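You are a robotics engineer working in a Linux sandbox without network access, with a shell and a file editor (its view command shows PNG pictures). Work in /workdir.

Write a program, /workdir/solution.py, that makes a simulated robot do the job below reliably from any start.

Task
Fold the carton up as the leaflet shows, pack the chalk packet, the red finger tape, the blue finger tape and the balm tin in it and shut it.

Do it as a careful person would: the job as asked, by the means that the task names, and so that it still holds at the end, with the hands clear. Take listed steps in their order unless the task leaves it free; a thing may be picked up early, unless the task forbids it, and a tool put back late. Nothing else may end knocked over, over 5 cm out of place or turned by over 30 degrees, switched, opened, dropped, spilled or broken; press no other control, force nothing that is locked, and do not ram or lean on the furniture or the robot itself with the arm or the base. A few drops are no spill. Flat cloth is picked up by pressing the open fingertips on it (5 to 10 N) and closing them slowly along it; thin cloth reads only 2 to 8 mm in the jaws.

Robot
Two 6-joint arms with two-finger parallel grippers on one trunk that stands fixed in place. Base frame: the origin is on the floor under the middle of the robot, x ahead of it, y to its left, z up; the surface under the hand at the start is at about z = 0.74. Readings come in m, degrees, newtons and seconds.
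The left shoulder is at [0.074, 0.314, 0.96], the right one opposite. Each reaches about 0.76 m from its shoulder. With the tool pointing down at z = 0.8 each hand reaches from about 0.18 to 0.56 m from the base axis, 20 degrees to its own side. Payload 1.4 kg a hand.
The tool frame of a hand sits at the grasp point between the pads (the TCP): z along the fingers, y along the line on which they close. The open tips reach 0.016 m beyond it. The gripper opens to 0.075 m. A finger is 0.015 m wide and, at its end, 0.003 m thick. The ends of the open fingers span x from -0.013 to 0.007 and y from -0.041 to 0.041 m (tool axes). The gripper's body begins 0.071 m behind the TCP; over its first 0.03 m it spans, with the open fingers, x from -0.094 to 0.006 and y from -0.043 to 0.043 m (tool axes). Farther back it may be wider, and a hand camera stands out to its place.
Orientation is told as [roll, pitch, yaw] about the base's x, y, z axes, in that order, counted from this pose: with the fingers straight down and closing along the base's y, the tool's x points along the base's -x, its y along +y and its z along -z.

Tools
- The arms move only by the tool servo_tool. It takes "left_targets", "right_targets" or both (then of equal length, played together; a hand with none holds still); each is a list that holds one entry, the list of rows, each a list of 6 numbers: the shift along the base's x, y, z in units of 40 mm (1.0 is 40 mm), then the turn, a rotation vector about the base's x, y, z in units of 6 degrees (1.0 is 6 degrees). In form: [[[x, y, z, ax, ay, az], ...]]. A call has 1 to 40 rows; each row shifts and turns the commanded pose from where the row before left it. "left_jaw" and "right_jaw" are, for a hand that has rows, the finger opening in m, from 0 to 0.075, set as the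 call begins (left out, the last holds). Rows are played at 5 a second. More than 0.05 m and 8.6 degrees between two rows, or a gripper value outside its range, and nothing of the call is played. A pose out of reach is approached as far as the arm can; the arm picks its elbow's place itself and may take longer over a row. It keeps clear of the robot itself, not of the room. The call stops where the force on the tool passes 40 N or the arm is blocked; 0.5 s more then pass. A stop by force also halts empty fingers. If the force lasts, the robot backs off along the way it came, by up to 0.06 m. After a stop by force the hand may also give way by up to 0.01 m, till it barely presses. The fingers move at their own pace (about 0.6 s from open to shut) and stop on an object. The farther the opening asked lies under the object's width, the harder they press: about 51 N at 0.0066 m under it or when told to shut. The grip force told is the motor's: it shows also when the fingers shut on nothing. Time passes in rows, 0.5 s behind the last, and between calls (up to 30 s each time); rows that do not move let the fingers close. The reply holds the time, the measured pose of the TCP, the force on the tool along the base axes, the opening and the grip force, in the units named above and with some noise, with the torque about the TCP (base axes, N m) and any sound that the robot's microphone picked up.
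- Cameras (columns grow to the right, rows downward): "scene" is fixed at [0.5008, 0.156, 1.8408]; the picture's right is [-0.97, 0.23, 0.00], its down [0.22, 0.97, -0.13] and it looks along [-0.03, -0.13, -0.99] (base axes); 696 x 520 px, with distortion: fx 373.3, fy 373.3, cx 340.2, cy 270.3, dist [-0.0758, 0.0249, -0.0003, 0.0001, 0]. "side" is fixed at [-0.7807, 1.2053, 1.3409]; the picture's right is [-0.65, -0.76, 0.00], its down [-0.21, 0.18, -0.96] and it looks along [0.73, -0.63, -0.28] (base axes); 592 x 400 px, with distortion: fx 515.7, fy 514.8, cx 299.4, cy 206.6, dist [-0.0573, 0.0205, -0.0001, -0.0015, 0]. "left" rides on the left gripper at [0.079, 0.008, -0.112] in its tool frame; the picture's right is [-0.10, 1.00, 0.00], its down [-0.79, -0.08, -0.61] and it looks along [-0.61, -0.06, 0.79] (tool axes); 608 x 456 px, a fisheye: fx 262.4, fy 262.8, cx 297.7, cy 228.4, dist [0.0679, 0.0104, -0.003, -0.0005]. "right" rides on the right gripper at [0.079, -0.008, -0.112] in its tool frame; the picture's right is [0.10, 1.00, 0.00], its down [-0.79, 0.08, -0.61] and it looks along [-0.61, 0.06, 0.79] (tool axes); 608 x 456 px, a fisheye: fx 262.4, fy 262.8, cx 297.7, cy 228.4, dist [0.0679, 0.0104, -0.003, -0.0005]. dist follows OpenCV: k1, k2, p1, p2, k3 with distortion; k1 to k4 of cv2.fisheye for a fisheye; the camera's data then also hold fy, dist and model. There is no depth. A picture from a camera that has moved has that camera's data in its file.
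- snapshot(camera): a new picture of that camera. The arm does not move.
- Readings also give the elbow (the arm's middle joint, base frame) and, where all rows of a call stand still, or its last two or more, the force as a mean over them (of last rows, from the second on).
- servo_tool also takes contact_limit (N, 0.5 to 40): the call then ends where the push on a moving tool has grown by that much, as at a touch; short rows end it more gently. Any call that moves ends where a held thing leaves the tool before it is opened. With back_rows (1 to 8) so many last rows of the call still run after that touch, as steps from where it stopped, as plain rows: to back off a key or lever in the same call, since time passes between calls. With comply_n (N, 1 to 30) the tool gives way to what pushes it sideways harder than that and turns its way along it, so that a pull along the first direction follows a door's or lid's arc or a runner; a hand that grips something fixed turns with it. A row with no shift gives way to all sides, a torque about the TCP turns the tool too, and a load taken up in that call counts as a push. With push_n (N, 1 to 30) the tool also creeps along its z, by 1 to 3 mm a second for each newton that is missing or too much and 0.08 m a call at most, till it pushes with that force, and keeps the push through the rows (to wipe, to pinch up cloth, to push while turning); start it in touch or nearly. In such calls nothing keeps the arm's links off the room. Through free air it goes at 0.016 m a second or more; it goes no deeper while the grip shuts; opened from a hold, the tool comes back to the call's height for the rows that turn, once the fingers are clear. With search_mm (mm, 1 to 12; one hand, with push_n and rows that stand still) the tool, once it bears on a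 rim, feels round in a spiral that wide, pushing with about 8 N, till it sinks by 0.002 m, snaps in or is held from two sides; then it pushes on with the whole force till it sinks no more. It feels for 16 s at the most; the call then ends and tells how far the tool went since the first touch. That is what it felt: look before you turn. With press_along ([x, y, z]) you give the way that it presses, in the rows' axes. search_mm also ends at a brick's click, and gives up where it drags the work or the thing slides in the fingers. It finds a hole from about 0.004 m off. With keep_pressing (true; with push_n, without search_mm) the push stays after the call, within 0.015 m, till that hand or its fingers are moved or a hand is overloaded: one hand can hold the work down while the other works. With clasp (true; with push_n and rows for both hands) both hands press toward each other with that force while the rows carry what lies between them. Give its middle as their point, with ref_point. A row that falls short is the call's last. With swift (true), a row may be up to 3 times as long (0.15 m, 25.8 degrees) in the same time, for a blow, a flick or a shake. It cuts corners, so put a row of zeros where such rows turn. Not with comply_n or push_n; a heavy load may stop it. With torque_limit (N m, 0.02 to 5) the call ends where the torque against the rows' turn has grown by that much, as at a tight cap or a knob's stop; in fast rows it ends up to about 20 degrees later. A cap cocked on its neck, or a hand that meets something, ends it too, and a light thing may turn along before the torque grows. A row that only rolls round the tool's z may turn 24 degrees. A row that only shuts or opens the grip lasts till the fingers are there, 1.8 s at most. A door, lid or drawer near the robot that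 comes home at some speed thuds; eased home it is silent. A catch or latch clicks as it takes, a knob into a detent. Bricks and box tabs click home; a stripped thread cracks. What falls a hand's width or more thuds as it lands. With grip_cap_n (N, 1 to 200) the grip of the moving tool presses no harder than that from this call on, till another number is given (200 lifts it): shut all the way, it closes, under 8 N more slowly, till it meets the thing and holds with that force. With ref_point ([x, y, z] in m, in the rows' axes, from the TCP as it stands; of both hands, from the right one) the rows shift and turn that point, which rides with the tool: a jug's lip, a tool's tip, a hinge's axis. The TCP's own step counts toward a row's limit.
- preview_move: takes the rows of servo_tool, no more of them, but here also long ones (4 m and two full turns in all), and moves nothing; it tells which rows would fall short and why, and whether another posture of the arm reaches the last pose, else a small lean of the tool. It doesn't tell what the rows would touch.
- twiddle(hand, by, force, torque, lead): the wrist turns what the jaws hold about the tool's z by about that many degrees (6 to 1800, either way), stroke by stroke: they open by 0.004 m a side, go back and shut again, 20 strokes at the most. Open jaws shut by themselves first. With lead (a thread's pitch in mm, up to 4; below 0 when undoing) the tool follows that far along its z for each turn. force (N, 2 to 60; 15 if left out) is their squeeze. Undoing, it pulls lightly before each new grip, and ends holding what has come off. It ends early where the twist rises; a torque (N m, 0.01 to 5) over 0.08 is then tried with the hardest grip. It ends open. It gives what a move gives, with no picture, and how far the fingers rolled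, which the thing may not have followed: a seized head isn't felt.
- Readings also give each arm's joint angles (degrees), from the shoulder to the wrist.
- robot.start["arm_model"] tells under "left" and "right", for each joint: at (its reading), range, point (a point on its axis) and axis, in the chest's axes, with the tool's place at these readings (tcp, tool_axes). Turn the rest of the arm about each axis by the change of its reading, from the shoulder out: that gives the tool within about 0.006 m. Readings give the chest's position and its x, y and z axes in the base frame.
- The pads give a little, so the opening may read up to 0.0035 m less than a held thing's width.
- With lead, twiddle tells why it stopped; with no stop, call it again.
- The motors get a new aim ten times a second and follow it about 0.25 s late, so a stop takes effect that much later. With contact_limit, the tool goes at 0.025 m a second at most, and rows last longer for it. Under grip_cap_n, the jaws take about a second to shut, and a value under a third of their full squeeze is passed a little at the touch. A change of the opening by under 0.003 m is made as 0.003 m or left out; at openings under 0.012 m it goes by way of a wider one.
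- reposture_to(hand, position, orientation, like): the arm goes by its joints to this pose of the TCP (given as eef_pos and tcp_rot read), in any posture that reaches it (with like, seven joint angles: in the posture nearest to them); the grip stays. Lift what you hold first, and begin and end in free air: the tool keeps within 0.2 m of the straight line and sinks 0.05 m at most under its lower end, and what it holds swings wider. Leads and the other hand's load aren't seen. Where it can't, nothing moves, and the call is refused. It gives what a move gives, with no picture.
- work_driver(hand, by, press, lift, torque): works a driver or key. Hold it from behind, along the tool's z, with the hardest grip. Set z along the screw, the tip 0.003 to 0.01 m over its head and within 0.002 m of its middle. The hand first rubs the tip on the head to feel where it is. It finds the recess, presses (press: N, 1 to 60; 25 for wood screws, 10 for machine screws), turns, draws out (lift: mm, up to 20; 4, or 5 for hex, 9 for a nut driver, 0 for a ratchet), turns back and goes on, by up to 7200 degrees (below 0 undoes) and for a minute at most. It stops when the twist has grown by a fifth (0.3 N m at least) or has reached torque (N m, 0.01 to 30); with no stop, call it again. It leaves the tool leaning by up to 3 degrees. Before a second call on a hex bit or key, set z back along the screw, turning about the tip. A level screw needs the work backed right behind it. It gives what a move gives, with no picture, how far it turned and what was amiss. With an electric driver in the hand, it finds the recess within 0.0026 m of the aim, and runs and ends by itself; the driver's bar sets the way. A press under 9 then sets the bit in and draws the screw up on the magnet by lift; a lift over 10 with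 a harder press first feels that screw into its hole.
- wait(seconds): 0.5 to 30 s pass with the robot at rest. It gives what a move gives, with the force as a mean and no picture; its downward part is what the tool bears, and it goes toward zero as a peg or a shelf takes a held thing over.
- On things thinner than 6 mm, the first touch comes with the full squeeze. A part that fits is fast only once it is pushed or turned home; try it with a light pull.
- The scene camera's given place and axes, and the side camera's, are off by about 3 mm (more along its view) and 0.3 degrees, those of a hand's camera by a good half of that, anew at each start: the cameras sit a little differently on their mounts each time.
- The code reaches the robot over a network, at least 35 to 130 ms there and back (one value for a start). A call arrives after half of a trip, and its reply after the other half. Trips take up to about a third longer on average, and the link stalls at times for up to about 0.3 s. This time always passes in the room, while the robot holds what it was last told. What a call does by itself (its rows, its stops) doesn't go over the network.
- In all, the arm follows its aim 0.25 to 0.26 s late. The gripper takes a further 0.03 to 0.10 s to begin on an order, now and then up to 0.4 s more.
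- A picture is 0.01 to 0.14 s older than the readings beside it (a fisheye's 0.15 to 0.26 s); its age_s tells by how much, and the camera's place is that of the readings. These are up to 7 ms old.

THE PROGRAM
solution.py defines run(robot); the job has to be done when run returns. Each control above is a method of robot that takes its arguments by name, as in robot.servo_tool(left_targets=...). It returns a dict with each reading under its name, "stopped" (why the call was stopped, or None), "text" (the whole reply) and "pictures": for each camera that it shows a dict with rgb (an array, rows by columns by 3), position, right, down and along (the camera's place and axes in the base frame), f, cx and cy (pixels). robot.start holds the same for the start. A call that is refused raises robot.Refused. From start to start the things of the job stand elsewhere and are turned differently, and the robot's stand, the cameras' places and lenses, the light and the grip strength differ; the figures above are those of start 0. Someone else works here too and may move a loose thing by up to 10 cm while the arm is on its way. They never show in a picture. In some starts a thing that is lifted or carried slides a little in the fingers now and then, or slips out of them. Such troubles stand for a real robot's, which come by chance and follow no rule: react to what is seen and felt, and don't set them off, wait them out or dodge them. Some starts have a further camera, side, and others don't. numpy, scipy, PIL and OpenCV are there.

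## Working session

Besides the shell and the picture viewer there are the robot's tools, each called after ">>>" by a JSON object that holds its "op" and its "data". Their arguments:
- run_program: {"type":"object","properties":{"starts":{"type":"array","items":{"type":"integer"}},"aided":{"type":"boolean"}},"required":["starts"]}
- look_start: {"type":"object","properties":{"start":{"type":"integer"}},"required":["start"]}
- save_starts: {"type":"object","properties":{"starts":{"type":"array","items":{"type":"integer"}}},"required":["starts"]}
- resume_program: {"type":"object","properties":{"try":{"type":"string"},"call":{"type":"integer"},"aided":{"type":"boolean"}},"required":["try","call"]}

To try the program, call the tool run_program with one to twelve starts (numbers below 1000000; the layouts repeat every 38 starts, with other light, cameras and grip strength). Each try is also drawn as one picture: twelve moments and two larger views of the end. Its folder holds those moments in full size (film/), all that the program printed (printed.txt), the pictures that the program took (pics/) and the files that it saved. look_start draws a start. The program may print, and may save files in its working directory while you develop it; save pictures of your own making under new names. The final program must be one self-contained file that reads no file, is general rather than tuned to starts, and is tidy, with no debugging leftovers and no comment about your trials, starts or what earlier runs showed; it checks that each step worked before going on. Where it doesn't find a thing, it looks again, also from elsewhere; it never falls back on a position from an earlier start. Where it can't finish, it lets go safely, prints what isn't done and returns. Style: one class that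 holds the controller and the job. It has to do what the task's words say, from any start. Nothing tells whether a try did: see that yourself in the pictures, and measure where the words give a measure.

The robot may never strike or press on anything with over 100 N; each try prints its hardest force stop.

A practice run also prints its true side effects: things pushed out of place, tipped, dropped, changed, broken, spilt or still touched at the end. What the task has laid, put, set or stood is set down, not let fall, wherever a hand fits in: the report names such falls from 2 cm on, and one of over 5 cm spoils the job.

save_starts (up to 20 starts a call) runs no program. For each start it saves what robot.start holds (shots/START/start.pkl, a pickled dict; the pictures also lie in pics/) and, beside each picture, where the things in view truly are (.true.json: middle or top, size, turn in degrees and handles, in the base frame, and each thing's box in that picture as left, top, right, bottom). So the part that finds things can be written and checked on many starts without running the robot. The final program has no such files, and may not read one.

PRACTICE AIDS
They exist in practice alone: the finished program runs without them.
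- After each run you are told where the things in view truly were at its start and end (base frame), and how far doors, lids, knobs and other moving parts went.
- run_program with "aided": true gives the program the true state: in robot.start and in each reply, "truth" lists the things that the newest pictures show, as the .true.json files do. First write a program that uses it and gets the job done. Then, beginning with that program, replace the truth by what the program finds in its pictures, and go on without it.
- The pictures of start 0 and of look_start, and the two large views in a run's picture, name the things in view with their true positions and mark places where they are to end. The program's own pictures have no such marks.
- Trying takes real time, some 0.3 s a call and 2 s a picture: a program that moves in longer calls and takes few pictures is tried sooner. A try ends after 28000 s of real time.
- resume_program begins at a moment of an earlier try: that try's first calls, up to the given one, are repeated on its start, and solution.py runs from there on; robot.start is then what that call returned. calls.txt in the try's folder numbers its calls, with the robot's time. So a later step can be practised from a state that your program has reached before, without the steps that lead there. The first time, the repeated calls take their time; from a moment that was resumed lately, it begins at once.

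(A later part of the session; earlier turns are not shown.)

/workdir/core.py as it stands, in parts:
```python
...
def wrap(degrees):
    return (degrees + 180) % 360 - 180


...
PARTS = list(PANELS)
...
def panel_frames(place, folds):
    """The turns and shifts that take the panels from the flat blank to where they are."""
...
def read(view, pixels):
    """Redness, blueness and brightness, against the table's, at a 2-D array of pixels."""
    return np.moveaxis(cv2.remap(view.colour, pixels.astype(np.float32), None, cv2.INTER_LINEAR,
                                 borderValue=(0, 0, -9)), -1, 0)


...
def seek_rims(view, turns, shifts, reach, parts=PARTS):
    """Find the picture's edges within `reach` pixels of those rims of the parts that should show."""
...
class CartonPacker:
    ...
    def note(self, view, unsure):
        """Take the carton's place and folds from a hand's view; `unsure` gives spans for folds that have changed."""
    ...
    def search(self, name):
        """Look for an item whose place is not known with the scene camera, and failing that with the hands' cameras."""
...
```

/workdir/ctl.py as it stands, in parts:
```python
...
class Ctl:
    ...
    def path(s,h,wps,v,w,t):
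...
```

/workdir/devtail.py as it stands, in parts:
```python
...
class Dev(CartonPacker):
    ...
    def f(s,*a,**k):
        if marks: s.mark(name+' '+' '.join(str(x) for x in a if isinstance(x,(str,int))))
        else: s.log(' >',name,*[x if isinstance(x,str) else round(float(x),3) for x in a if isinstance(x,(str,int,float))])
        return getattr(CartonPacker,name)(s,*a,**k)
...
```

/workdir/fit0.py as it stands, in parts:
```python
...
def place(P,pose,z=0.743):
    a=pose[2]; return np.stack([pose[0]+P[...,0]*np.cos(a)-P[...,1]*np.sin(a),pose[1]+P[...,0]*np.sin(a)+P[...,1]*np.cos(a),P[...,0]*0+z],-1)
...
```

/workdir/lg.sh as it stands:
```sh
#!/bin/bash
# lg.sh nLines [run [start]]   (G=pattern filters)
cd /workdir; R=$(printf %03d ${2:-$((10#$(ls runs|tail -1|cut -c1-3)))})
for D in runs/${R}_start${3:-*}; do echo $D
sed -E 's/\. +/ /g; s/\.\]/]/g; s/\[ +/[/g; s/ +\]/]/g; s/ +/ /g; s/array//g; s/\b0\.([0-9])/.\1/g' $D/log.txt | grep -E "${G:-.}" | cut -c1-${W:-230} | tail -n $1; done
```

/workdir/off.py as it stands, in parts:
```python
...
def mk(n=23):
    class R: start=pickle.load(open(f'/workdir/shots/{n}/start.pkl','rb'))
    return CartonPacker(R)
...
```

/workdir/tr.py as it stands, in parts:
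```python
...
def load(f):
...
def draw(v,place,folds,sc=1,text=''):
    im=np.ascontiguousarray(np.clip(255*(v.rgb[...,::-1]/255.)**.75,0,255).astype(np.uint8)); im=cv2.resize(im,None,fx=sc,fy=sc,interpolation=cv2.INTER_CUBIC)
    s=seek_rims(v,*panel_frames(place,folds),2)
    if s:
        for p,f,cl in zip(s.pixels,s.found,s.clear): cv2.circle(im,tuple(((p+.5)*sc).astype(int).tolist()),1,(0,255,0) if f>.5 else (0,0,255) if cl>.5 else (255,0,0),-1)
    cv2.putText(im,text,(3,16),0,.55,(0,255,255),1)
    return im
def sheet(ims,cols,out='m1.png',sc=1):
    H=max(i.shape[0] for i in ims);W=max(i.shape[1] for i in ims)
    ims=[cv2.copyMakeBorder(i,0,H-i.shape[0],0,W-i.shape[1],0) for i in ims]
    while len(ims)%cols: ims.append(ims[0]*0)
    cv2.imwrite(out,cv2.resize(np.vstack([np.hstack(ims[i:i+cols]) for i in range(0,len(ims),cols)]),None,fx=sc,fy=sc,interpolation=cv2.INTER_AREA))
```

```bash
cd /workdir && cat pv.py; ls runs/108_start51/pics | grep png | tail -8; cat devtail.py | cut -c1-200 | head -90
```

```text
from tr import *
ims=[]
for k in sys.argv[2:]:
    f=glob.glob(f'runs/{sys.argv[1]}/p{int(k):04d}*.pkl')[0]; v,d=load(f)
    ims.append(draw(v,d['place']if 0 else np.r_[d['place']],{**d['folds'],**{k:x for k,x in d['ang'].items() if k in PARTS}},text=f[-11:-4]))
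sheet(ims,min(3,len(ims)),sc=.8 if len(ims)>2 else 1)
828_left.png
849_left.png
871_left.png
896_left.png
935_left.png
970_left.png
975_right.png
997_right.png
import pickle, os, glob, traceback, time as _time
np.set_printoptions(precision=3,suppress=True,linewidth=200)
def _name(n): return n[7:].replace('lid flap','flap').replace('lid wing','wing')
def _ab(n): return ''.join(w[0] for w in n.split())
_SKIP=('robot','f','inside')
class Dev(CartonPacker):
    """Logs, saves pictures and states; the truth (if aided) is only logged."""
    def __init__(s,robot,res=None):
        s.f=open('log.txt','w'); s.k=0; s.truth=[]; s.ang={}; s.tplace=None; s.off=np.zeros(2); s.t0=_time.time(); s.stage=''
        if res:
            d=glob.glob(f'/workdir/runs/{res[0]:03d}_start{res[2]}')[0]; s.__dict__.update(pickle.load(open(glob.glob(f'{d}/st_{res[1]:04d}*.pkl')[0],'rb'))); s.robot=robot; s.t0=_time.time()
            if hasattr(s,'far_bench'): s.plan_work(); del s.far_bench
            for h,A in s.arms.items():
                if not hasattr(A,'bias'): A.bias=s.chain(h,TRUE_POSTURE)[2][:3]; A.error[10:13]+=A.bias@A.error[:6]; A.press=26
        else: super().__init__(robot)
    def log(s,*a): print(s.k,*a,file=s.f,flush=True)
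    def mark(s,name):
        s.log('####',name,f"t={s.now['time']:.0f} real={_time.time()-s.t0:.0f}"); pickle.dump({k:v for k,v in vars(s).items() if k not in _SKIP},open(f'st_{s.k:04d}.pkl','wb'))
    def call(s,control,**a):
        s.k+=1; r=super().call(control,**a)
        if control=='preview_move':
            if 'would fall' in r['text']: s.short=' '.join(r['text'].split())[:200]; print(s.k,s.short,file=open('short.txt','a'))
        else: print(s.k,control,r['text'],file=open('texts.txt','a'))
        if r.get('stopped'): s.log('!! STOP',r['stopped'])
        for l in re.findall('heard:.*',r['text']): s.log('   SOUND',l)
        if control=='snapshot':
            c=a['camera']; s.file=f'p{s.k:04d}{c[:2]}'; cv2.imwrite(s.file+'.png',r['pictures'][c]['rgb'][...,::-1]); s.truth=r.get('truth') or []
            s.pic={k:v for k,v in r['pictures'][c].items() if k!='rgb'}
            s.ang.update({_name(t['name']):t['now'] for t in s.truth if 'now' in t})
            for t in s.truth:
                if t['name']=='carton': s.tplace=np.r_[t['centre'][:2],t['yaw']]; s.ttilt=t['tilt']
        return r
    def view(s,camera):
        v=super().view(camera)
        pickle.dump(dict(c=camera,view={k:x for k,x in vars(v).items() if k!='colour'},table=s.table_colour[camera],seed=1,truth=s.truth,ang=s.ang,tplace=s.tplace,place=s.place,folds=s.folds,items=s.i
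            q=s.joints(camera)-FLEX*s.load(camera) if camera in HANDS else None,pose=s.pose(camera) if camera in HANDS else None),open(s.file+'.pkl','wb'))
        return v
    def fit(s,*a,**k):
        r=super().fit(*a,**k); s.quality=0,r[2]; return r
    def note(s,view,unsure):
        pickle.dump(unsure,open(s.file+'.uns','wb'))
        try: super().note(view,unsure)
        finally:
            o=f'  {s.file[-2:]} {s.place[:2].round(3)} {s.place[2]:.1f} q={s.quality[1]:.2f}'
            if s.tplace is not None: o+=f' e={np.r_[(s.place[:2]-s.tplace[:2]-s.off)*1e3,wrap(s.place[2]-s.tplace[2])].round(1)}'+(f' TILT{s.ttilt}' if s.ttilt>1 else '')
            seen={_name(t['name']) for t in s.truth if 'now' in t}
            s.log(o,*[f"{_ab(p)}={s.folds[p]:.0f}"+(f'/{s.ang[p]:.0f}' if p in seen else '') for p in PARTS if p in unsure or p in seen and abs(s.ang[p]-s.folds[p])>5])
    def survey(s):
        super().survey()
        if s.tplace is not None: s.off=s.place[:2]-s.tplace[:2]
        s.log('survey',s.place,'off',s.off*1e3,f'edge {s.edge:.3f} wall {s.wall:.3f}',{k[:4]:v.round(2) for k,v in s.items.items()})
    def plan_work(s):
        super().plan_work(); s.log(f'foot {s.foot:.3f} bench',s.bench,s.first_bench)
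    def calibrate(s,hand,sp):
        r=super().calibrate(hand,sp); s.log('calibrated',hand,r,np.degrees(s.arms[hand].error[:6]).round(1),(s.arms[hand].error[[10,11,12,17,18,19]]*1e3).round(1)); return r
    def find_item(s,view,name,*a):
        r=super().find_item(view,name,*a); e=''
        T=[t for t in s.truth if t['name'] in name]
        if T and r[1] is not None:
            t=min(T,key=lambda t:np.linalg.norm(t['centre'][:2]-r[1][:2])); e=f"e={((r[1][:2]-t['centre'][:2]-s.off)*1e3).round()} z={t['centre'][2]} tilt={t['tilt']}"
        if view.fisheye: s.log('   item',name[:4],f'{r[0]:.2f}',r[1],e)
        return r
    def recover(s):
        import sys; x=sys.exc_info()[1]
        if x: s.log('!! FAULT',repr(x),[(f.name,f.lineno) for f in traceback.extract_tb(x.__traceback__)][1:],getattr(s,'short','') if 'short' in str(x) or 'too ' in str(x) else '')
        super().recover()
    def steps(s):
        def logged(f):
            try: f()
            except Exception as x: s.log('EXC',[(f.name,f.lineno) for f in traceback.extract_tb(x.__traceback__)],repr(x)); raise
        return [(n,lambda f=f:logged(f)) for n,f in super().steps()]
    def search(s,name):
        if name not in s.items: s.log(' > search',name)
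        super().search(name)
    def play(s,plans,*a,**k):
        super().play(plans,*a,**k)
        for h in plans:
            A=s.arms[h]; print(s.k,h[0],int(A.force.any()),*np.degrees(A.goal-s.joints(h)).round(2),*A.heading.round(1),*np.degrees(A.goal).round(),*np.degrees(A.goal-(plans[h][-2][:6] if len(plans[h]
            t=s.arms[h].spot; w=s.aim(h,t); p=s.place_of(h,t); q=p
            if s.place is not None: q=about(UP,-s.place[2])@(p-np.r_[s.place[:2],TABLE])
            print(s.k,h[0],(q*1e3).round(),'err',((p-w.at)*1e3).round(1),'dr',np.degrees(between(w.turn,s.pose(h)[1])).round(),'F',s.push(h,t).round(),'w',round(s.width(h)*1e3,1),'g',s.now[h+'_gripper
        import sys; f=sys._getframe(1); names=[]
        while f: names.append(f.f_code.co_name); f=f.f_back
        if s.truth and set(names)&set(PEEK) and 'travel' not in names and 'rise' not in names:
            s.peek(PEEK[(set(names)&set(PEEK)).pop()])
    def peek(s,parts):
        seen=set(); keep=s.file
        for cam in 'scene',s.back,s.front:
            if not set(parts)<=seen: s.call('snapshot',camera=cam); seen|={_name(t['name']) for t in s.truth if 'now' in t}
        s.file=keep; s.log('      ~',*[f"{_ab(p)}={s.ang[p]:.0f}" for p in parts if p in seen],f'tilt{s.ttilt}' if s.ttilt>1 else '')
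```

```bash
cd /workdir && ls runs/108_start51 | grep -E "^p13[6-9].*pkl"; python3 pv.py 108_start51 1373 1389 2>&1 | tail -3; sed -n 1,40p tr.py | cut -c1-220; cat vt.py | cut -c1-250
```

```text
p1373le.pkl
p1384ri.pkl
p1392sc.pkl
p1396sc.pkl
    f=glob.glob(f'runs/{sys.argv[1]}/p{int(k):04d}*.pkl')[0]; v,d=load(f)
      ~~~~~~~~~~~~~~~~~~~~~~~~~~~~~~~~~~~~~~~~~~~~~~~~~~~^^^
IndexError: list index out of range
from off import *
import glob,time,os
def load(f):
    d=pickle.load(open(f,'rb')); rgb=cv2.imread(f[:-3]+'png')[...,::-1]
    light=np.log(cv2.GaussianBlur(rgb.astype(np.float32),(0,0),.7)+2)
    v=SimpleNamespace(**d['view']); v.colour=np.dstack([light[...,0]-light[...,1],light[...,2]-light[...,1],light.mean(2)])-d['table']; v.rgb=rgb
    if 'seed' in d or os.environ.get('NEW'):
        t=v.colour[(abs(v.colour)<[.06,.06,.8]).all(2)]; v.colour=v.colour-(np.median(t,0) if len(t)>3000 else 0)
    v.colour=v.colour.astype(np.float32)
    if not hasattr(v,'bare'): v.bare=getattr(v,'edge',0),9
    d['unsure']=pickle.load(open(f[:-3]+'uns','rb')) if os.path.exists(f[:-3]+'uns') else None
    return v,d
def draw(v,place,folds,sc=1,text=''):
    im=np.ascontiguousarray(np.clip(255*(v.rgb[...,::-1]/255.)**.75,0,255).astype(np.uint8)); im=cv2.resize(im,None,fx=sc,fy=sc,interpolation=cv2.INTER_CUBIC)
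    s=seek_rims(v,*panel_frames(place,folds),2)
    if s:
        for p,f,cl in zip(s.pixels,s.found,s.clear): cv2.circle(im,tuple(((p+.5)*sc).astype(int).tolist()),1,(0,255,0) if f>.5 else (0,0,255) if cl>.5 else (255,0,0),-1)
    cv2.putText(im,text,(3,16),0,.55,(0,255,255),1)
    return im
def sheet(ims,cols,out='m1.png',sc=1):
    H=max(i.shape[0] for i in ims);W=max(i.shape[1] for i in ims)
    ims=[cv2.copyMakeBorder(i,0,H-i.shape[0],0,W-i.shape[1],0) for i in ims]
    while len(ims)%cols: ims.append(ims[0]*0)
    cv2.imwrite(out,cv2.resize(np.vstack([np.hstack(ims[i:i+cols]) for i in range(0,len(ims),cols)]),None,fx=sc,fy=sc,interpolation=cv2.INTER_AREA))
# vision regression on saved notes: python3 vt.py RUNGLOB [all]
from tr import *
import re
def ab(n): return ''.join(w[0] for w in n.split())
C=mk()
def one(f):
    v,d=load(f[:-3]+'pkl'); u=d['unsure']
    if not d['truth'] or not(u or len(sys.argv)>2): return None
    log=open(os.path.dirname(f)+'/log.txt').read(); m=re.search(r'edge (\S+)',log); v.edge=float(m[1])+.012 if m else .25
    c=C; c.place,c.folds=d['place'],dict(d['folds']); c.overview=lambda:0; c.find_carton=lambda *v:(c.place,c.folds)
    def fit(*a):
        r=type(c).fit(c,*a); c.quality=0,r[2]; return r
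    c.fit=fit
    try: c.note(v,u); ok=True
    except Fault: ok=False
    seen={t['name'][7:].replace('lid flap','flap').replace('lid wing','wing') for t in d['truth'] if 'now' in t}
    e={p:(c.folds[p],d['ang'][p]) for p in u if p in seen}
    return f,ok,c.quality,e
if __name__=='__main__':
    from multiprocessing import Pool
    R=[r for r in Pool().map(one,sorted(glob.glob(f'runs/{sys.argv[1]}/p*.uns'))) if r]
    E=np.array([a-b for r in R for a,b in r[3].values()]); print(len(R),'n',len(E),'med',np.median(abs(E)).round(2),'>4:',(abs(E)>4).sum(),'>8:',(abs(E)>8).sum(),'q',np.percentile([r[2][1] for r in R],[1,10,50]).round(2))
    for f,ok,q,e in R:
        bad={ab(p):f'{a:.0f}/{b:.0f}' for p,(a,b) in e.items() if abs(a-b)>(8 if b>=0 else 12)}
        if bad or not ok: print(f[5:-4].replace('_start',':'),'' if ok else 'FAIL',f'{q[0]:.0f},{q[1]:.2f}',*[f'{k}={v}' for k,v in bad.items()])
```

```bash
cd /workdir && python3 pv.py 108_start51 1373 1384 2>&1 | tail -3; sed -n 94,280p src/a_shape.py
```

```text
CARRIES = np.array([[hangs_on(part, other) for other in PARTS] for part in PARTS])


def panel_frames(place, folds):
    """The turns and shifts that take the panels from the flat blank to where they are."""
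    turns, shifts = [about(UP, place[2])], [np.r_[place[:2], TABLE]]
    for part in PARTS[1:]:
        panel = PANELS[part]
        turn, shift = turns[PARTS.index(panel.parent)], shifts[PARTS.index(panel.parent)]
        fold = about(np.cross(panel.outward, UP), folds[part])
        pivot = panel.outward * panel.crease + UP * CARD / 2
        turns.append(turn @ fold)
        shifts.append(shift + turn @ (pivot - fold @ pivot))
    return np.array(turns), np.array(shifts)


def card_solids(folds):
    """The carton as coloured solids, in its own frame."""
    turns, shifts = panel_frames(np.zeros(3), folds)
    return [("card", prism(panel.outline, 0, CARD) @ turn.T + shift - TABLE * UP)
            for panel, turn, shift in zip(PANELS.values(), turns, shifts)]


def first_hit(eye, targets, turns, shifts):
    """The number of the panel that the eye sees in the direction of each target, or -1."""
    normals = np.einsum("pij,pfj->pfi", turns, FACES[..., :3])
    gap = FACES[..., 3] + np.einsum("pfi,pi->pf", normals, shifts - eye)
    rate = (normals.reshape(-1, 3) @ (targets - eye).T).reshape(*gap.shape, -1)
    reach = gap[..., None] / np.where(rate == 0, 1e-12, rate)
    enter, leave = np.where(rate < 0, reach, 0).max(1), np.where(rate >= 0, reach, np.inf).min(1)
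    enter[enter >= leave] = np.inf
    return np.where(np.isfinite(enter.min(0)), enter.argmin(0), -1)


def develop(picture):
    """A view: the camera's data, and the logarithms of red over green, blue over green, and brightness."""
    light = np.log(cv2.GaussianBlur(picture["rgb"].astype(np.float32), (0, 0), 0.7) + 2)
    return SimpleNamespace(
        colour=np.dstack([light[..., 0] - light[..., 1], light[..., 2] - light[..., 1], light.mean(2)]),
        eye=np.array(picture["position"], float),
        axes=square(np.array([picture[way] for way in ("right", "down", "along")]).T),
        focal=np.array([picture["f"], picture.get("fy", picture["f"])]), centre=np.array([picture["cx"], picture["cy"]]),
        dist=picture.get("dist", [0] * 5), fisheye=picture.get("model") == "fisheye")


def table_colour(view):
    """Whatever a camera's cast, the table is the greenest surface ahead of the robot."""
    colours = read(view, project(view, TABLE_GRID[45:90, 60:260])).reshape(3, -1).T
    colours = colours[colours[:, 2] > np.percentile(colours[:, 2], 90) - 1.2]
    green = -colours[:, :2].sum(1)
    return np.median(colours[green >= np.percentile(green, 85)], 0)


def project(view, points):
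    """Pixels of points in the base frame."""
    x, y, z = np.moveaxis((points - view.eye) @ view.axes, -1, 0)
    k = view.dist
    if view.fisheye:
        radius = np.hypot(x, y) + 1e-12
        angle = np.arctan2(radius, z)
        scale = angle * np.polyval([*k[::-1], 1], np.minimum(angle, 1.5) ** 2) / radius
        flat = x * scale, y * scale
    else:
        x, y = np.clip([x, y] / np.maximum(z, 1e-3), -2, 2)
        r2 = x * x + y * y
        scale = np.polyval([k[4], k[1], k[0], 1], r2)
        flat = (x * scale + 2 * k[2] * x * y + k[3] * (r2 + 2 * x * x),
                y * scale + 2 * k[3] * x * y + k[2] * (r2 + 2 * y * y))
    return np.stack(flat, -1) * view.focal + view.centre


def read(view, pixels):
    """Redness, blueness and brightness, against the table's, at a 2-D array of pixels."""
    return np.moveaxis(cv2.remap(view.colour, pixels.astype(np.float32), None, cv2.INTER_LINEAR,
                                 borderValue=(0, 0, -9)), -1, 0)


def ramp(value, zero, one):
    return np.clip((value - zero) / (one - zero), 0, 1)


def warmth(colour):
    """0 on the table, 1 on card."""
    return (colour[0] - colour[1]) / 0.39


def likeness(colour, kind):
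    """How much, from 0 to 1, colours look like a kind of surface."""
    red, blue, bright = colour
    if kind == "ground":
        return np.maximum(likeness(colour, "table"), likeness(colour, "card"))
    return ramp(bright, -1.7, -1.4) * {
        "table": lambda: ramp(abs(red), 0.11, 0.07) * ramp(abs(blue), 0.11, 0.07),
        "card": lambda: ramp(warmth(colour), 0.45, 0.7) * ramp(blue + 0.15 * red, 0.05, 0.01),
        "white": lambda: ramp(abs(red - 0.16), 0.1, 0.06) * ramp(blue, 0, 0.04) * ramp(bright, -0.7, -0.45),
        "blue": lambda: ramp(blue - red, 0.17, 0.33),
        "red": lambda: ramp(red, 0.3, 0.5) * ramp(blue + 0.15 * red, 0.01, 0.05),
        "green": lambda: ramp(red, -0.1, -0.2) * ramp(blue, -0.02, -0.07),
    }[kind]()


def chart(views, kind):
    """Where on the table's grid any of the views shows a kind of surface."""
    return np.max([cv2.blur(likeness(read(view, project(view, TABLE_GRID)), kind), (3, 3)) for view in views], 0) > 0.6


def patches(mask, width, depth):
    """Those connected patches of a mask on the table's grid that hold a block of this size, in cells."""
    mask = mask.astype(np.uint8)
    labels = cv2.connectedComponents(mask)[1]
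    return np.isin(labels, labels[cv2.erode(mask, np.ones((depth, width)), borderValue=0) > 0])


def match(view, solids, around, centre, span, headings, cell, height=0.0):
    """Where on the table, within span of centre, the view best shows coloured convex solids.

    The solids are (kind, corners), later ones hiding earlier ones, and stand on the kind `around`.
    Returns the score, from 0 to 1, and the place (x, y, heading).
    """
    level = TABLE + height
    middle = np.r_[centre[:2], level]
    shadows = []
    for heading in headings:
        corners = [np.r_[centre[:2], TABLE] + solid @ about(UP, heading).T - view.eye for _, solid in solids]
        shadows.append([(view.eye + part / np.maximum(part[:, 2:] / (level - view.eye[2]), 0.1) - middle)[:, :2] / cell
                        for part in corners])
    band = max(2, round(0.008 / cell))
    half = np.ceil(np.abs(np.vstack(sum(shadows, []))).max(0).clip(0, 0.4 / cell)).astype(int) + band + 1
    room = np.ceil(np.ones(2) * span / cell).astype(int)
    grid = np.stack(np.meshgrid(*[np.arange(-n, n + 1) * cell for n in half + room], 0), -1)[:, :, 0]
    colour = read(view, project(view, middle + grid))
    kinds = list(dict.fromkeys([around] + [kind for kind, _ in solids]))
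    maps = [likeness(colour, kind).astype(np.float32) for kind in kinds]
    best = 0, np.r_[centre[:2], headings[0]]
    for heading, shadow in zip(headings, shadows):
        labels = np.zeros(2 * half[::-1] + 1, np.uint8)
        for (kind, _), outline in zip(solids, shadow):
            hull = cv2.convexHull(np.round((outline + half) * 16).astype(np.int32))
            cv2.fillConvexPoly(labels, hull, kinds.index(kind), shift=4)
        near = cv2.dilate(labels, np.ones((2 * band + 1,) * 2)) > 0
        masks = [((labels == number) & near).astype(np.float32) for number in range(len(kinds))]
        score = np.prod([cv2.matchTemplate(seen, mask / max(1, mask.sum()), cv2.TM_CCORR).clip(0)
                         for seen, mask in zip(maps, masks)], 0) ** (1 / len(kinds))
        _, top, _, where = cv2.minMaxLoc(score)
        if top > best[0]:
            best = top, np.r_[centre[:2] + (where - room) * cell, heading]
    return best


def seek_rims(view, turns, shifts, reach, parts=PARTS):
    """Find the picture's edges within `reach` pixels of those rims of the parts that should show."""
    rims = RIMS[np.isin(RIMS[:, 6], [PARTS.index(part) for part in parts])]
    owner = rims[:, 6].astype(int)
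    points = np.einsum("nij,nj->ni", turns[owner], rims[:, :3]) + shifts[owner]
    along = np.einsum("nij,nj->ni", turns[owner], rims[:, 3:6])
    across = np.cross(points - view.eye, along)
    across /= np.linalg.norm(across, axis=1)[:, None] + 1e-12
    hits = np.array([first_hit(view.eye, points + across * step, turns, shifts) for step in (-3e-4, 3e-4)])
    # Card that faces up is brighter than card that stands; against the table its colour tells.
    facing = turns[:, 2, 2] * np.sign(((view.eye - shifts) * turns[:, :, 2]).sum(1))
    shade, outer = np.diff(np.maximum(facing, 0)[hits], axis=0)[0], (hits < 0).any(0)
    sign = np.where(outer, np.sign(hits[1] - hits[0]), np.sign(shade))
    keep = (hits == owner).any(0) & (outer | (abs(shade) > 0.4))
    if not keep.any():
        return None
    owner, points, along, outer = owner[keep], points[keep], along[keep], outer[keep]
    across = (across * sign[:, None])[keep]
    pixels = project(view, points)
    normal, tangent = ((project(view, points + 1e-4 * way) - pixels) * 1e4 for way in (across, along))
    scale, length = np.linalg.norm(normal, axis=1), np.linalg.norm(tangent, axis=1) + 1e-9
    steps = np.arange(-reach - 3, reach + 3.1, 0.5)
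    line = pixels[:, None] + steps[:, None] * (normal / scale[:, None])[:, None]
    colour = np.mean([read(view, line + k * (tangent / length[:, None])[:, None]) for k in (-1.5, 0, 1.5)], 0)
    card, table = likeness(colour, "card"), likeness(colour, "table")
    behind = view.eye[0] + (points - view.eye)[:, 0] * (view.eye[2] - TABLE) / (view.eye - points)[:, 2]
    on_table = (view.bare[0] < behind) & (behind < view.bare[1])
    table = np.where(on_table[:, None], table, ramp(warmth(colour), 0.55, 0.35))
    signal = np.where(outer[:, None], warmth(colour) / 0.5, colour[2] / 0.2)
    slope = signal[:, 9:-3] - signal[:, 3:-9]
    strength = slope * card[:, 12:] * np.where(outer[:, None], table, card)[:, :-12]
    rows, best = np.arange(len(points)), strength.argmax(1)
    before, top, after = (slope[rows, np.clip(best + k, 0, slope.shape[1] - 1)] for k in (-1, 0, 1))
    fine = np.clip(0.5 * (after - before) / np.maximum(2 * top - before - after, 1e-6), -1, 1)
    return SimpleNamespace(
        owner=owner, points=points, across=across, scale=scale, pixels=pixels,
        offset=steps[6:-6][best] + fine / 2, found=ramp(strength[rows, best], 0.3, 0.9),
        clear=np.maximum(card, table)[:, [0, -1]].min(1), weight=np.minimum(1, length / scale * 1.3))
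```

View /workdir/m1.png

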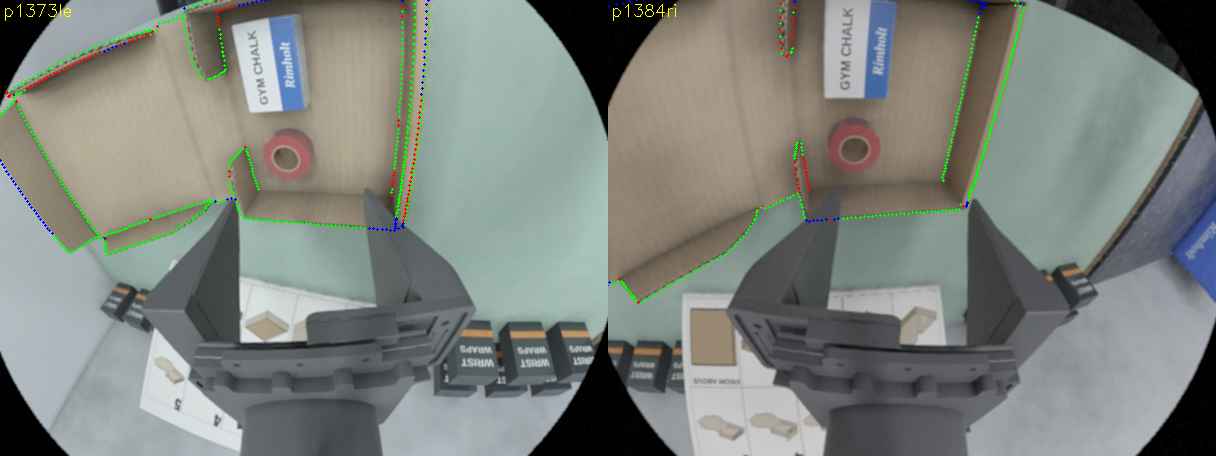

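```bash
cd /workdir && cat > vq.py <<'EOF'
# stats of rim agreement on saved notes: python3 vq.py GLOB...
from tr import *
import re
C=mk()
def one(f):
    v,d=load(f[:-3]+'pkl'); u=d['unsure']
    if d['tplace'] is None: return None
    log=open(os.path.dirname(f)+'/log.txt').read(); m=re.search(r'off \[(.*?)\]',log); off=np.array(m[1].split(),float)/1e3 if m else 0
    c=C; c.place,c.folds=d['place'],dict(d['folds']); c.overview=lambda:0; c.find_carton=lambda *v:(c.place,c.folds)
    rec=[]
    def fit(*a):
        r=type(c).fit(c,*a); rec.append((r[2],r[0],r[1],a[0].eye,a[0].axes,len(a[4])==4 and a[4][0]==6)); return r
    c.fit=fit
    try: c.note(v,u); ok=True
    except Fault: ok=False
    q,place,folds,v.eye,v.axes,_=max((r for r in rec if r[-1]),key=lambda r:r[0])
    s=seek_rims(v,*panel_frames(place,folds),2)
    n=s.weight@np.maximum(s.clear,s.found); 
    seen={t['name'][7:].replace('lid flap','flap').replace('lid wing','wing') for t in d['truth'] if 'now' in t}
    e=max([abs(folds[p]-d['ang'][p]) for p in u if p in seen],default=0)
    return f[5:-4].replace('_start',':'),ok,q,n,np.linalg.norm(place[:2]-d['tplace'][:2]-off)*1e3,abs(wrap(place[2]-d['tplace'][2])),e,list(u)
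if __name__=='__main__':
    from multiprocessing import Pool
    R=[r for r in Pool().map(one,sorted(sum([glob.glob(f'runs/{g}/p*.uns') for g in sys.argv[1:]],[]))) if r]
    pickle.dump(R,open('vq.pkl','wb'))
    print(len(R),'n',np.percentile([r[3] for r in R],[1,10,50]).round(),'q',np.percentile([r[2] for r in R],[1,10,50]).round(2))
    for r in R:
        if r[2]<.5 or r[4]>8 or r[5]>3 or r[6]>10: print(r[0],'' if r[1] else 'FAIL',f'q={r[2]:.2f} n={r[3]:.0f} pos={r[4]:.0f} yaw={r[5]:.0f} fold={r[6]:.0f}',*[''.join(w[0] for w in p.split()) for p in r[7]])
EOF
export OMP_NUM_THREADS=1 OPENBLAS_NUM_THREADS=1; nproc; time timeout 570 python3 vq.py "108_*" "099_*" | cut -c1-110
```

```text
1
1234 n [243. 271. 330.] q [0.45 0.61 0.73]
099:39/p0947le  q=0.89 n=312 pos=3 yaw=0 fold=81 iw fw
099:40/p1705le  q=0.81 n=331 pos=5 yaw=1 fold=20 bw l
099:40/p1724le  q=0.78 n=287 pos=5 yaw=1 fold=19 bw l
099:40/p1743le  q=0.81 n=324 pos=5 yaw=1 fold=19 bw l
099:41/p0543le FAIL q=0.44 n=332 pos=1 yaw=0 fold=0
099:45/p0970le  q=0.84 n=299 pos=2 yaw=0 fold=81 iw fw
099:49/p0488le FAIL q=0.09 n=416 pos=54 yaw=12 fold=0
099:49/p0905le  q=0.48 n=441 pos=0 yaw=1 fold=0
099:49/p0934le FAIL q=0.44 n=480 pos=3 yaw=0 fold=8 iw
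099:49/p0986le FAIL q=0.41 n=463 pos=4 yaw=0 fold=8 iw
099:49/p1003le  q=0.48 n=501 pos=3 yaw=0 fold=8 iw
099:49/p1059le  q=0.64 n=471 pos=2 yaw=0 fold=30 iw fw
099:49/p1632ri FAIL q=0.44 n=474 pos=1 yaw=0 fold=0
099:49/p1651ri  q=0.47 n=472 pos=2 yaw=0 fold=0
099:49/p1679ri FAIL q=0.42 n=443 pos=8 yaw=0 fold=0
099:49/p1696ri  q=0.46 n=407 pos=8 yaw=0 fold=0
099:49/p1733ri FAIL q=0.39 n=513 pos=1 yaw=0 fold=0
099:49/p1786ri  q=0.48 n=397 pos=6 yaw=1 fold=0
099:49/p1791ri FAIL q=0.40 n=464 pos=8 yaw=0 fold=0
099:49/p1808ri  q=0.47 n=462 pos=1 yaw=0 fold=0
099:50/p1084le  q=0.67 n=374 pos=1 yaw=0 fold=13 iw
099:50/p1115le  q=0.66 n=373 pos=1 yaw=0 fold=14 iw
099:50/p1146le  q=0.69 n=372 pos=1 yaw=0 fold=18 iw
099:50/p1170le  q=0.70 n=322 pos=2 yaw=0 fold=18 iw fw
099:50/p1209le  q=0.70 n=366 pos=3 yaw=0 fold=85 iw fw
099:57/p0497le  q=0.50 n=335 pos=1 yaw=0 fold=0
099:57/p1048le  q=0.57 n=339 pos=4 yaw=1 fold=18 iw fw
099:57/p1089le  q=0.65 n=375 pos=1 yaw=0 fold=85 iw fw
099:60/p0910le  q=0.67 n=389 pos=2 yaw=0 fold=10 iw fw
099:64/p0938le  q=0.84 n=282 pos=2 yaw=1 fold=81 iw fw
108:48/p0909le  q=0.78 n=365 pos=4 yaw=0 fold=26 iw fw
108:48/p0959le  q=0.77 n=319 pos=3 yaw=0 fold=83 iw fw
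108:51/p1384ri FAIL q=0.45 n=394 pos=2 yaw=0 fold=0
108:51/p1403ri FAIL q=0.42 n=387 pos=2 yaw=0 fold=0
108:51/p1420ri FAIL q=0.42 n=413 pos=2 yaw=0 fold=0
108:51/p1437ri FAIL q=0.42 n=413 pos=1 yaw=0 fold=0
108:51/p1454ri FAIL q=0.45 n=395 pos=1 yaw=0 fold=0
108:51/p1471ri FAIL q=0.46 n=382 pos=2 yaw=0 fold=0
108:51/p1488ri FAIL q=0.45 n=407 pos=0 yaw=0 fold=0
108:51/p1505ri FAIL q=0.43 n=388 pos=2 yaw=0 fold=0
108:51/p1522ri FAIL q=0.43 n=425 pos=2 yaw=0 fold=0
108:52/p1073le  q=0.70 n=366 pos=1 yaw=0 fold=83 iw fw
108:54/p1094le  q=0.81 n=322 pos=1 yaw=0 fold=89 iw fw
108:55/p0898le  q=0.87 n=277 pos=3 yaw=1 fold=36 iw fw
108:55/p0932le  q=0.70 n=352 pos=3 yaw=1 fold=13 iw fw
108:55/p0984le  q=0.86 n=320 pos=3 yaw=1 fold=83 iw fw
108:56/p1060le  q=0.75 n=235 pos=3 yaw=0 fold=41 iw fw
108:56/p1105le  q=0.79 n=248 pos=3 yaw=1 fold=40 iw fw
108:56/p1146le  q=0.83 n=243 pos=3 yaw=0 fold=40 iw fw
108:56/p1189le  q=0.84 n=242 pos=3 yaw=1 fold=41 iw fw
108:56/p1232le  q=0.84 n=241 pos=3 yaw=1 fold=41 iw fw
108:56/p1275le  q=0.84 n=238 pos=3 yaw=0 fold=41 iw fw
108:56/p1318le  q=0.83 n=241 pos=3 yaw=0 fold=41 iw fw
108:56/p1359le  q=0.81 n=245 pos=2 yaw=0 fold=41 iw fw
108:56/p1400le  q=0.82 n=243 pos=3 yaw=0 fold=41 iw fw
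108:61/p0942le  q=0.59 n=442 pos=6 yaw=0 fold=16 iw fw
108:61/p0976le  q=0.63 n=581 pos=4 yaw=0 fold=18 iw fw
108:61/p1030le  q=0.57 n=449 pos=3 yaw=0 fold=15 iw fw
real	2m0.513s
user	3m41.197s
sys	0m3.214s
```

```bash
cd /workdir && cat > pe.py <<'EOF'
# draw views with the ESTIMATED state after note(): python3 pe.py RUN_startN:call ...
from tr import *
C=mk(); ims=[]
for a in sys.argv[1:]:
    r,k=a.split(':'); f=glob.glob(f'runs/{r}/p{int(k):04d}*.pkl')[0]; v,d=load(f)
    c=C; c.place,c.folds=d['place'],dict(d['folds']); c.overview=lambda:0; c.find_carton=lambda *v:(c.place,c.folds); rec=[]
    def fit(*a):
        r=type(c).fit(c,*a); rec.append((r[2],r[0],r[1],a[0].eye,a[0].axes,len(a[4])==4 and a[4][0]==6)); return r
    c.fit=fit
    try: c.note(v,d['unsure'] or {})
    except Fault: pass
    q,place,folds,v.eye,v.axes,_=max((r for r in rec if r[-1]),key=lambda r:r[0])
    print(a,round(q,2),*[f"{''.join(w[0] for w in p.split())}={folds[p]:.0f}/{d['ang'].get(p,0):.0f}" for p in PARTS[1:]])
    ims.append(draw(v,place,folds,text=a[4:]))
sheet(ims,min(2 if len(ims)==4 else 3,len(ims)),sc=.8 if len(ims)>2 else 1)
EOF
python3 pe.py 108_start51:1384 099_start49:1733 099_start49:986 099_start41:543
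```

```text
108_start51:1384 0.45 fw=86/89 wt=98/89 iw=93/90 bw=33/34 l=0/-1 f=48/52 rs=90/90 rfe=92/90 rbe=92/86 rw=91/91 ls=91/89 lfe=90/90 lbe=88/87 lw=96/95
099_start49:1733 0.39 fw=89/89 wt=96/90 iw=85/90 bw=33/34 l=0/-1 f=48/50 rs=93/90 rfe=90/90 rbe=90/85 rw=92/90 ls=93/90 lfe=89/90 lbe=87/88 lw=102/99
099_start49:986 0.41 fw=0/-0 wt=0/6 iw=23/15 bw=0/-0 l=0/0 f=0/0 rs=90/85 rfe=91/88 rbe=79/85 rw=0/0 ls=91/89 lfe=90/81 lbe=88/88 lw=0/0
099_start41:543 0.44 fw=0/0 wt=0/-0 iw=0/-0 bw=0/0 l=0/-0 f=0/0 rs=0/0 rfe=0/-0 rbe=0/0 rw=0/0 ls=89/88 lfe=-18/-17 lbe=-21/-16 lw=0/0
```

View /workdir/m1.png

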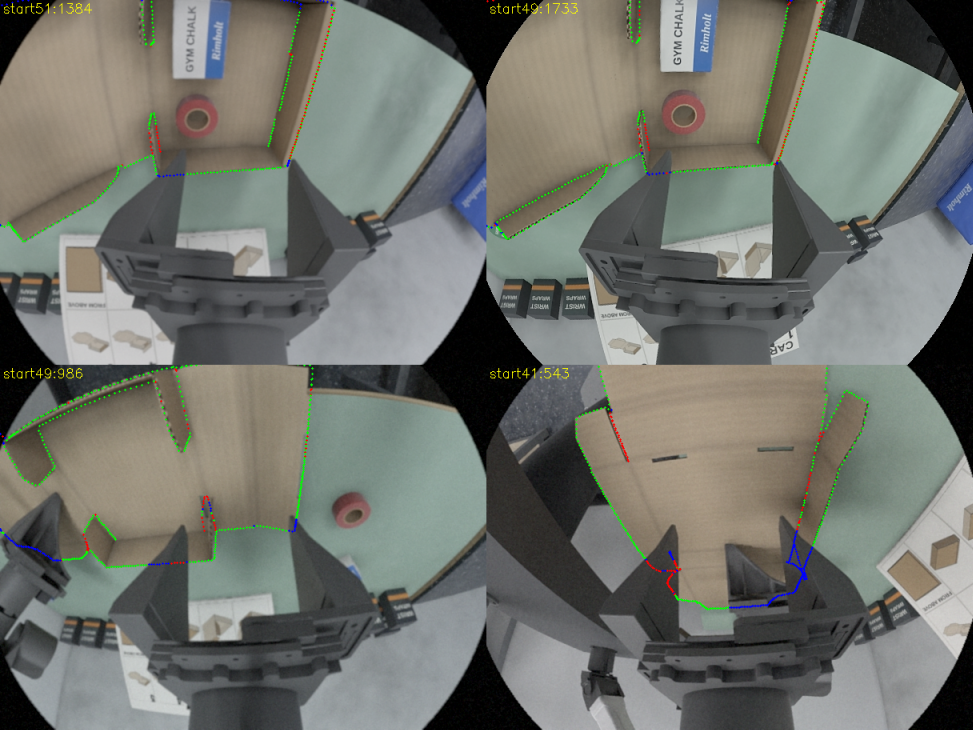

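```bash
cd /workdir && G='.' W=170 ./lg.sh 400 108 56 | awk '/#### fold_front/{p=1} p' | head -48; echo; W=170 ./lg.sh 400 108 59 | awk '/#### fold_front/{p=1} p' | head -50
```

```text
822 #### fold_front t=885 real=1241
827 le [.417 .054] 180.0 q=.76 e=[1.1 -1 -0]
827 > start_fold left .0 .0
848 le [.418 .053] 179.6 q=.77 e=[1.7 -2.5 -.4] iw=11/6
848 > start_fold left 11.34 1.0
869 le [.417 .052] 179.5 q=.75 e=[.6 -3 -.5] iw=13/5
869 > start_fold left 13.219 2.0
890 le [.418 .053] 179.6 q=.74 e=[.9 -2.2 -.4] iw=15/15 lfe=86/76
890 > start_fold left 15.313 3.0
911 le [.418 .053] 179.6 q=.74 e=[1.1 -2.4 -.4] iw=16/12
911 > start_fold left 16.275 4.0
932 le [.418 .053] 179.5 q=.75 e=[1 -2.4 -.5] iw=17/8
932 > start_fold left 16.556 5.0
953 le [.42 .052] 179.0 q=.70 e=[1.7 -2.6 -0] iw=16/14
953 > start_fold left 16.427 6.0
974 le [.421 .053] 178.5 q=.74 e=[1.3 -2.5 -.5] iw=18/15
974 > start_fold left 17.738 7.0
995 le [.421 .053] 178.5 q=.72 e=[.9 -2.4 -.5] iw=21/20 lfe=86/76
1004 > lift_front
1019 le [.423 .052] 178.4 q=.77 e=[3.8 -3.3 -.6] fw=44/46 iw=28/21
1019 > roll_front
1037 !! STOP stopped in row 3 (left hand): the held thing left the tool; the commanded pose is now the measured one
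1039 !! STOP stopped in row 5 (left hand): the held thing left the tool; the commanded pose is now the measured one
1060 le [.422 .057] 178.5 q=.75 e=[2.3 1.6 -.5] fw=53/52 wt=67/30 iw=30/70
1060 > roll_front
1090 !! STOP stopped in row 1 (left hand): the held thing left the tool; the commanded pose is now the measured one
1105 le [.422 .057] 178.7 q=.79 e=[1.7 1.9 .7] fw=53/52 wt=69/32 iw=31/72
1105 > roll_front
1131 !! STOP stopped in row 1 (left hand): the held thing left the tool; the commanded pose is now the measured one
1146 le [.422 .057] 178.6 q=.83 e=[1.5 2.2 -.4] fw=53/52 wt=69/32 iw=31/72
1146 > roll_front
1174 !! STOP stopped in row 1 (left hand): the held thing left the tool; the commanded pose is now the measured one
1189 le [.422 .058] 178.6 q=.84 e=[1.6 2.3 .6] fw=54/52 wt=69/32 iw=31/72
1189 > roll_front
1217 !! STOP stopped in row 1 (left hand): the held thing left the tool; the commanded pose is now the measured one
1232 le [.423 .059] 178.7 q=.84 e=[1.9 2.7 .7] fw=54/52 wt=69/32 iw=32/72
1232 > roll_front
1260 !! STOP stopped in row 1 (left hand): the held thing left the tool; the commanded pose is now the measured one
1275 le [.423 .059] 178.6 q=.84 e=[1.9 2.7 -.4] fw=54/52 wt=69/32 iw=32/72
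1275 > roll_front
1303 !! STOP stopped in row 1 (left hand): the held thing left the tool; the commanded pose is now the measured one
1318 le [.422 .058] 178.7 q=.83 e=[1.8 2.3 -.3] fw=53/52 wt=70/32 iw=32/72
1318 > roll_front
1344 !! STOP stopped in row 1 (left hand): the held thing left the tool; the commanded pose is now the measured one
1359 le [.423 .058] 178.7 q=.81 e=[2.1 1.4 -.3] fw=53/52 wt=70/32 iw=32/72
1359 > roll_front
1385 !! STOP stopped in row 1 (left hand): the held thing left the tool; the commanded pose is now the measured one
1400 le [.423 .059] 178.7 q=.82 e=[2.3 1.5 -.3] fw=53/52 wt=70/32 iw=32/72

917 #### fold_front t=920 real=1315
922 le [.414 .053] 179.7 q=.80 e=[.8 -1.6 -.3]
922 > start_fold left .0 .0
943 le [.414 .052] 179.9 q=.74 e=[.8 -2.6 -.1] iw=12/6 rbe=79/86
943 > start_fold left 11.794 1.0
964 le [.417 .051] 179.1 q=.71 e=[1.3 -2 .1] iw=15/14 rbe=77/86
964 > start_fold left 15.052 2.0
985 le [.416 .051] 179.2 q=.68 e=[.4 -2.1 .2] iw=13/8 rbe=76/86
985 > start_fold left 13.292 3.0
1006 le [.416 .05] 179.0 q=.68 e=[.7 -2.9 0] iw=17/8 rbe=76/86
1006 > start_fold left 16.509 4.0
1027 le [.416 .051] 179.0 q=.70 e=[.5 -2.7 0] iw=15/7 rbe=76/86
1027 > start_fold left 15.331 5.0
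1048 le [.416 .051] 179.1 q=.67 e=[.5 -2.2 .1] iw=15/7 rbe=76/86
1048 > start_fold left 14.863 6.0
1069 le [.416 .051] 179.1 q=.68 e=[.8 -2.7 .1] iw=15/7 rbe=76/86
1069 > start_fold left 15.117 7.0
1090 le [.416 .051] 179.1 q=.66 e=[.5 -2.4 .1] iw=17/7 rbe=76/86
1090 > start_fold left 16.558 8.0
1111 le [.416 .051] 179.0 q=.68 e=[.4 -2.5 0] iw=15/7 rbe=76/86
1111 > start_fold left 15.116 9.0
1132 le [.416 .051] 179.0 q=.70 e=[.2 -2.2 0] iw=12/7 rbe=76/86
1132 > start_fold left 12.119 10.0
1153 le [.415 .051] 179.1 q=.67 e=[-.5 -1.9 .1] iw=11/7 rbe=76/86
1153 > start_fold left 11.486 11.0
1174 le [.415 .051] 179.1 q=.65 e=[-.4 -2.7 .1] iw=15/7 rbe=76/86
1174 > start_fold left 14.75 12.0
1195 le [.415 .051] 179.1 q=.68 e=[-.4 -2.7 .1] iw=15/7 rbe=78/86
1195 > start_fold left 14.913 13.0
1216 le [.415 .051] 179.1 q=.67 e=[-.3 -2.5 .1] iw=14/7 rbe=77/86
1216 > start_fold left 13.969 14.0
1237 le [.415 .051] 178.9 q=.69 e=[-.5 -2.5 -.1] iw=14/6 rbe=76/86
1237 > start_fold left 13.819 15.0
1258 le [.415 .051] 179.1 q=.67 e=[-.7 -2.5 .1] iw=14/6 rbe=77/86
1258 > start_fold left 13.972 16.0
1279 le [.414 .051] 179.2 q=.66 e=[-2.2 -2.7 .2] iw=14/7 rbe=78/86
1279 > start_fold left 13.695 17.0
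1289 !! STOP stopped in row 38 (left hand): the arm was blocked (hand on something outside); the commanded pose is now the measured one
1289 !! FAULT Stopped('stopped in row 38 (left hand): the arm was blocked (hand on something outside); the commanded pose is now the measured one') [('act_or_slide', 1079
1306 le [.413 .052] 179.1 q=.69 e=[-2.9 -.8 .1] iw=16/6 rs=91/84 rbe=78/86
1306 EXC [('logged', 1891), ('f', 1918), ('fold_front', 1351), ('fold', 1084), ('persist', 466)] Fault("the inner wall's tabs do not click in")
1310 #### end t=1428 real=2255
1311 truth {'bw': 0, 'rfe': 88, 'l': 0, 'rs': 84, 'lbe': 89, 'lw': 0, 'fw': 0, 'rbe': 86, 'wt': 0, 'rw': 0, 'f': 0, 'iw': 6, 'lfe': 89, 'ls': 89}
```

```bash
cd /workdir && cat > sf.py <<'EOF'
# start_fold outcomes: python3 sf.py GLOB
import sys,glob,re
for d in sorted(glob.glob(f'runs/{sys.argv[1]}')):
    L=open(d+'/log.txt').read().split('\n'); out=[]; last=''
    for i,l in enumerate(L):
        if '> start_fold' in l:
            nx=next((m for m in L[i+1:] if ' q=' in m),''); st=any('STOP' in m for m in L[i+1:L.index(nx)]) if nx else 0
            m=re.findall(r' (ls|rs|iw|lw|rw|f)=(-?\d+)(?:/(-?\d+))?',nx)
            if m:
                p,a,b=m[0]; out.append((f' {p}:' if p!=last else ',')+(b or a+'?')+('!' if st else '')); last=p
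    print(d[5:].replace('_start',':'),''.join(out))
EOF
python3 sf.py "099_*"; python3 sf.py "108_*"; diff <(sed -n '/def start_fold/,/def swing/p' old/f_fold_099.py) /dev/null | head -70
```

```text
099:39  ls:2,21 rs:14,27 iw:8,15 lw:25 iw:89 f:27
099:40  ls:9,23 rs:19 iw:-1,8,18 lw:26 rw:0!,25 f:24
099:41  ls:1!,4,10,17 rs:22 iw:4,10,21 lw:25 rw:0!,0!,24 f:22
099:44  ls:9,26 rs:1!,21 iw:6,17 lw:28 rw:26 f:27
099:45  ls:14,29 rs:21 iw:8,19 lw:26 rw:28 f:26
099:49  ls:5,17 rs:8,24 iw:6,15 lw:26 rw:25 f:27
099:50  ls:0,0,0,0,0,0,0,6!,11 rs:0!,0!,14!,25 iw:1,2,3 lw:27 rw:25 f:27
099:57  ls:15,23 rs:20 iw:6,18 lw:27 rw:25 f:0!,26
099:60  ls:13,28 rs:19 iw:6,16 lw:0!,0!,0!,0!,1!,6,8,8!,10,13
099:64  ls:7,23 rs:20 iw:9,17 lw:27 rw:24 f:26
108:46  ls:12,16,24 rs:19 iw:6,13,21 lw:12,19 rw:23 f:18,28
108:48  ls:11!,14,23 rs:17,26 iw:6,9,18,24 lw:17,24 rw:20 f:20,31
108:51  ls:10,13,23 rs:20 iw:8,12,23 lw:14,20 rw:24 f:21,32
108:52  ls:12,15,22 rs:19 iw:7,6!,5,5,18,24 lw:16,22 rw:29 f:20,29
108:54  ls:11!,17 rs:15,22 iw:4,10,17 lw:13,20 rw:22 f:18,26
108:55  ls:10 rs:13,21 iw:4,8,14,18 lw:16,22 rw:20 f:20,30
108:56  ls:12,14,21 rs:17,25 iw:6,5,15,12,8,14,15,20
108:59  ls:12,17 rs:15,23 iw:6,14,8,8,7,7,7,7,7,7,7,7,7,7,6,6,7,6!
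108:61  ls:12,18 rs:17,25 iw:8,6,16,22 lw:17,24 rw:22 f:20,31
108:62  ls:12,19 rs:17,25 iw:6,10,6,12,22 lw:14,19 rw:22 f:18,28
1,52d0
<     def start_fold(self, hand, crease, angle, squeeze):
<         """Bend flat card up: one finger holds it down behind the crease, the other takes its edge, the hand rolls."""
<         def plan(lean):
<             turns = [slant(crease.camera, lean, crease.out, roll) for roll in (-2.2, 12, 23, 34)]
<             return [Way(foot, turn, -self.arms[hand].press * UP, finger(turn, -crease.out, JAW + 0.002)) for turn in turns]
< 
<         foot = crease.at - crease.out * (JAW - crease.width * cos(angle) - 0.005) + CARD / 2 * UP
<         if foot[0] < self.edge + 0.03:
<             raise OutOfReach(hand, self.edge + 0.038 - foot[0])
<         ways = self.choose(hand, map(plan, (0, 12, 22, 28)))
<         try:
<             self.pinch(hand, crease, ways, squeeze)
<         except Stopped:
<             self.arms[hand].press = max(17, self.arms[hand].press - 3)
<             raise
< 
<     def pinch(self, hand, crease, ways, squeeze):
<         """The inner finger is the heel, which has to bear the press so that the outer one, the claw, can slide."""
<         def heel(opening):
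<             return finger(level, -crease.out, opening + 0.002)
< 
<         def claw():
<             return self.place_of(hand, finger(level, crease.out, self.width(hand))) @ crease.out
< 
<         def heel_bears():
<             return self.now[hand + "_torque"] @ axis < -0.15 * self.now[hand + "_wrist_force"][2] * JAW / 2
< 
<         (foot, level, press, _), axis = ways[0], np.cross(crease.out, UP)
<         self.travel(hand, Way(foot + 0.006 * UP, level, spot=heel(JAW)), JAW)
<         for share, force in (0.3, -12 * UP), (0.85, press):
<             way = Way(foot + level @ (heel(JAW * share) - heel(JAW)), level, force, heel(JAW * share))
<             self.move({hand: way}, step=0.004)
<         for roll in 1, 2, 3, 4:
<             if heel_bears():
<                 break
<             self.move({hand: way._replace(turn=about(axis, roll) @ level)})
<         for opening in 0.068, 0.063, 0.058:
<             before = claw()
<             self.grip(hand, opening, cap=200, rows=2)
<             if before - claw() < 0.0025:
<                 break
<         self.grip(hand, 0.035, cap=squeeze, rows=2)
<         foot = np.r_[self.place_of(hand, heel(self.width(hand)))[:2], TABLE + CARD]
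<         for way in ways[1:]:
<             self.move({hand: Way(foot, way.turn, press - 3 * crease.out, heel(self.width(hand) - 0.002))},
<                       degrees=2, jaws={hand: 0.035})
<             if self.width(hand) < crease.width - 0.003:
<                 break
<         self.move({hand: Way(foot, way.turn, -5 * UP, heel(self.width(hand)))}, jaws={hand: JAW}, cap=200)
<         self.move({hand: [Way(foot + UP * z, turn, spot=heel(JAW)) for z, turn in ((0.004, way.turn), (0.06, ways[1].turn))]})
< 
<     def swing(self, hand, crease, start, end, press=0, seconds=0, tilts=(7, 1, -5), leans=(15, 25), opening=JAW):
```

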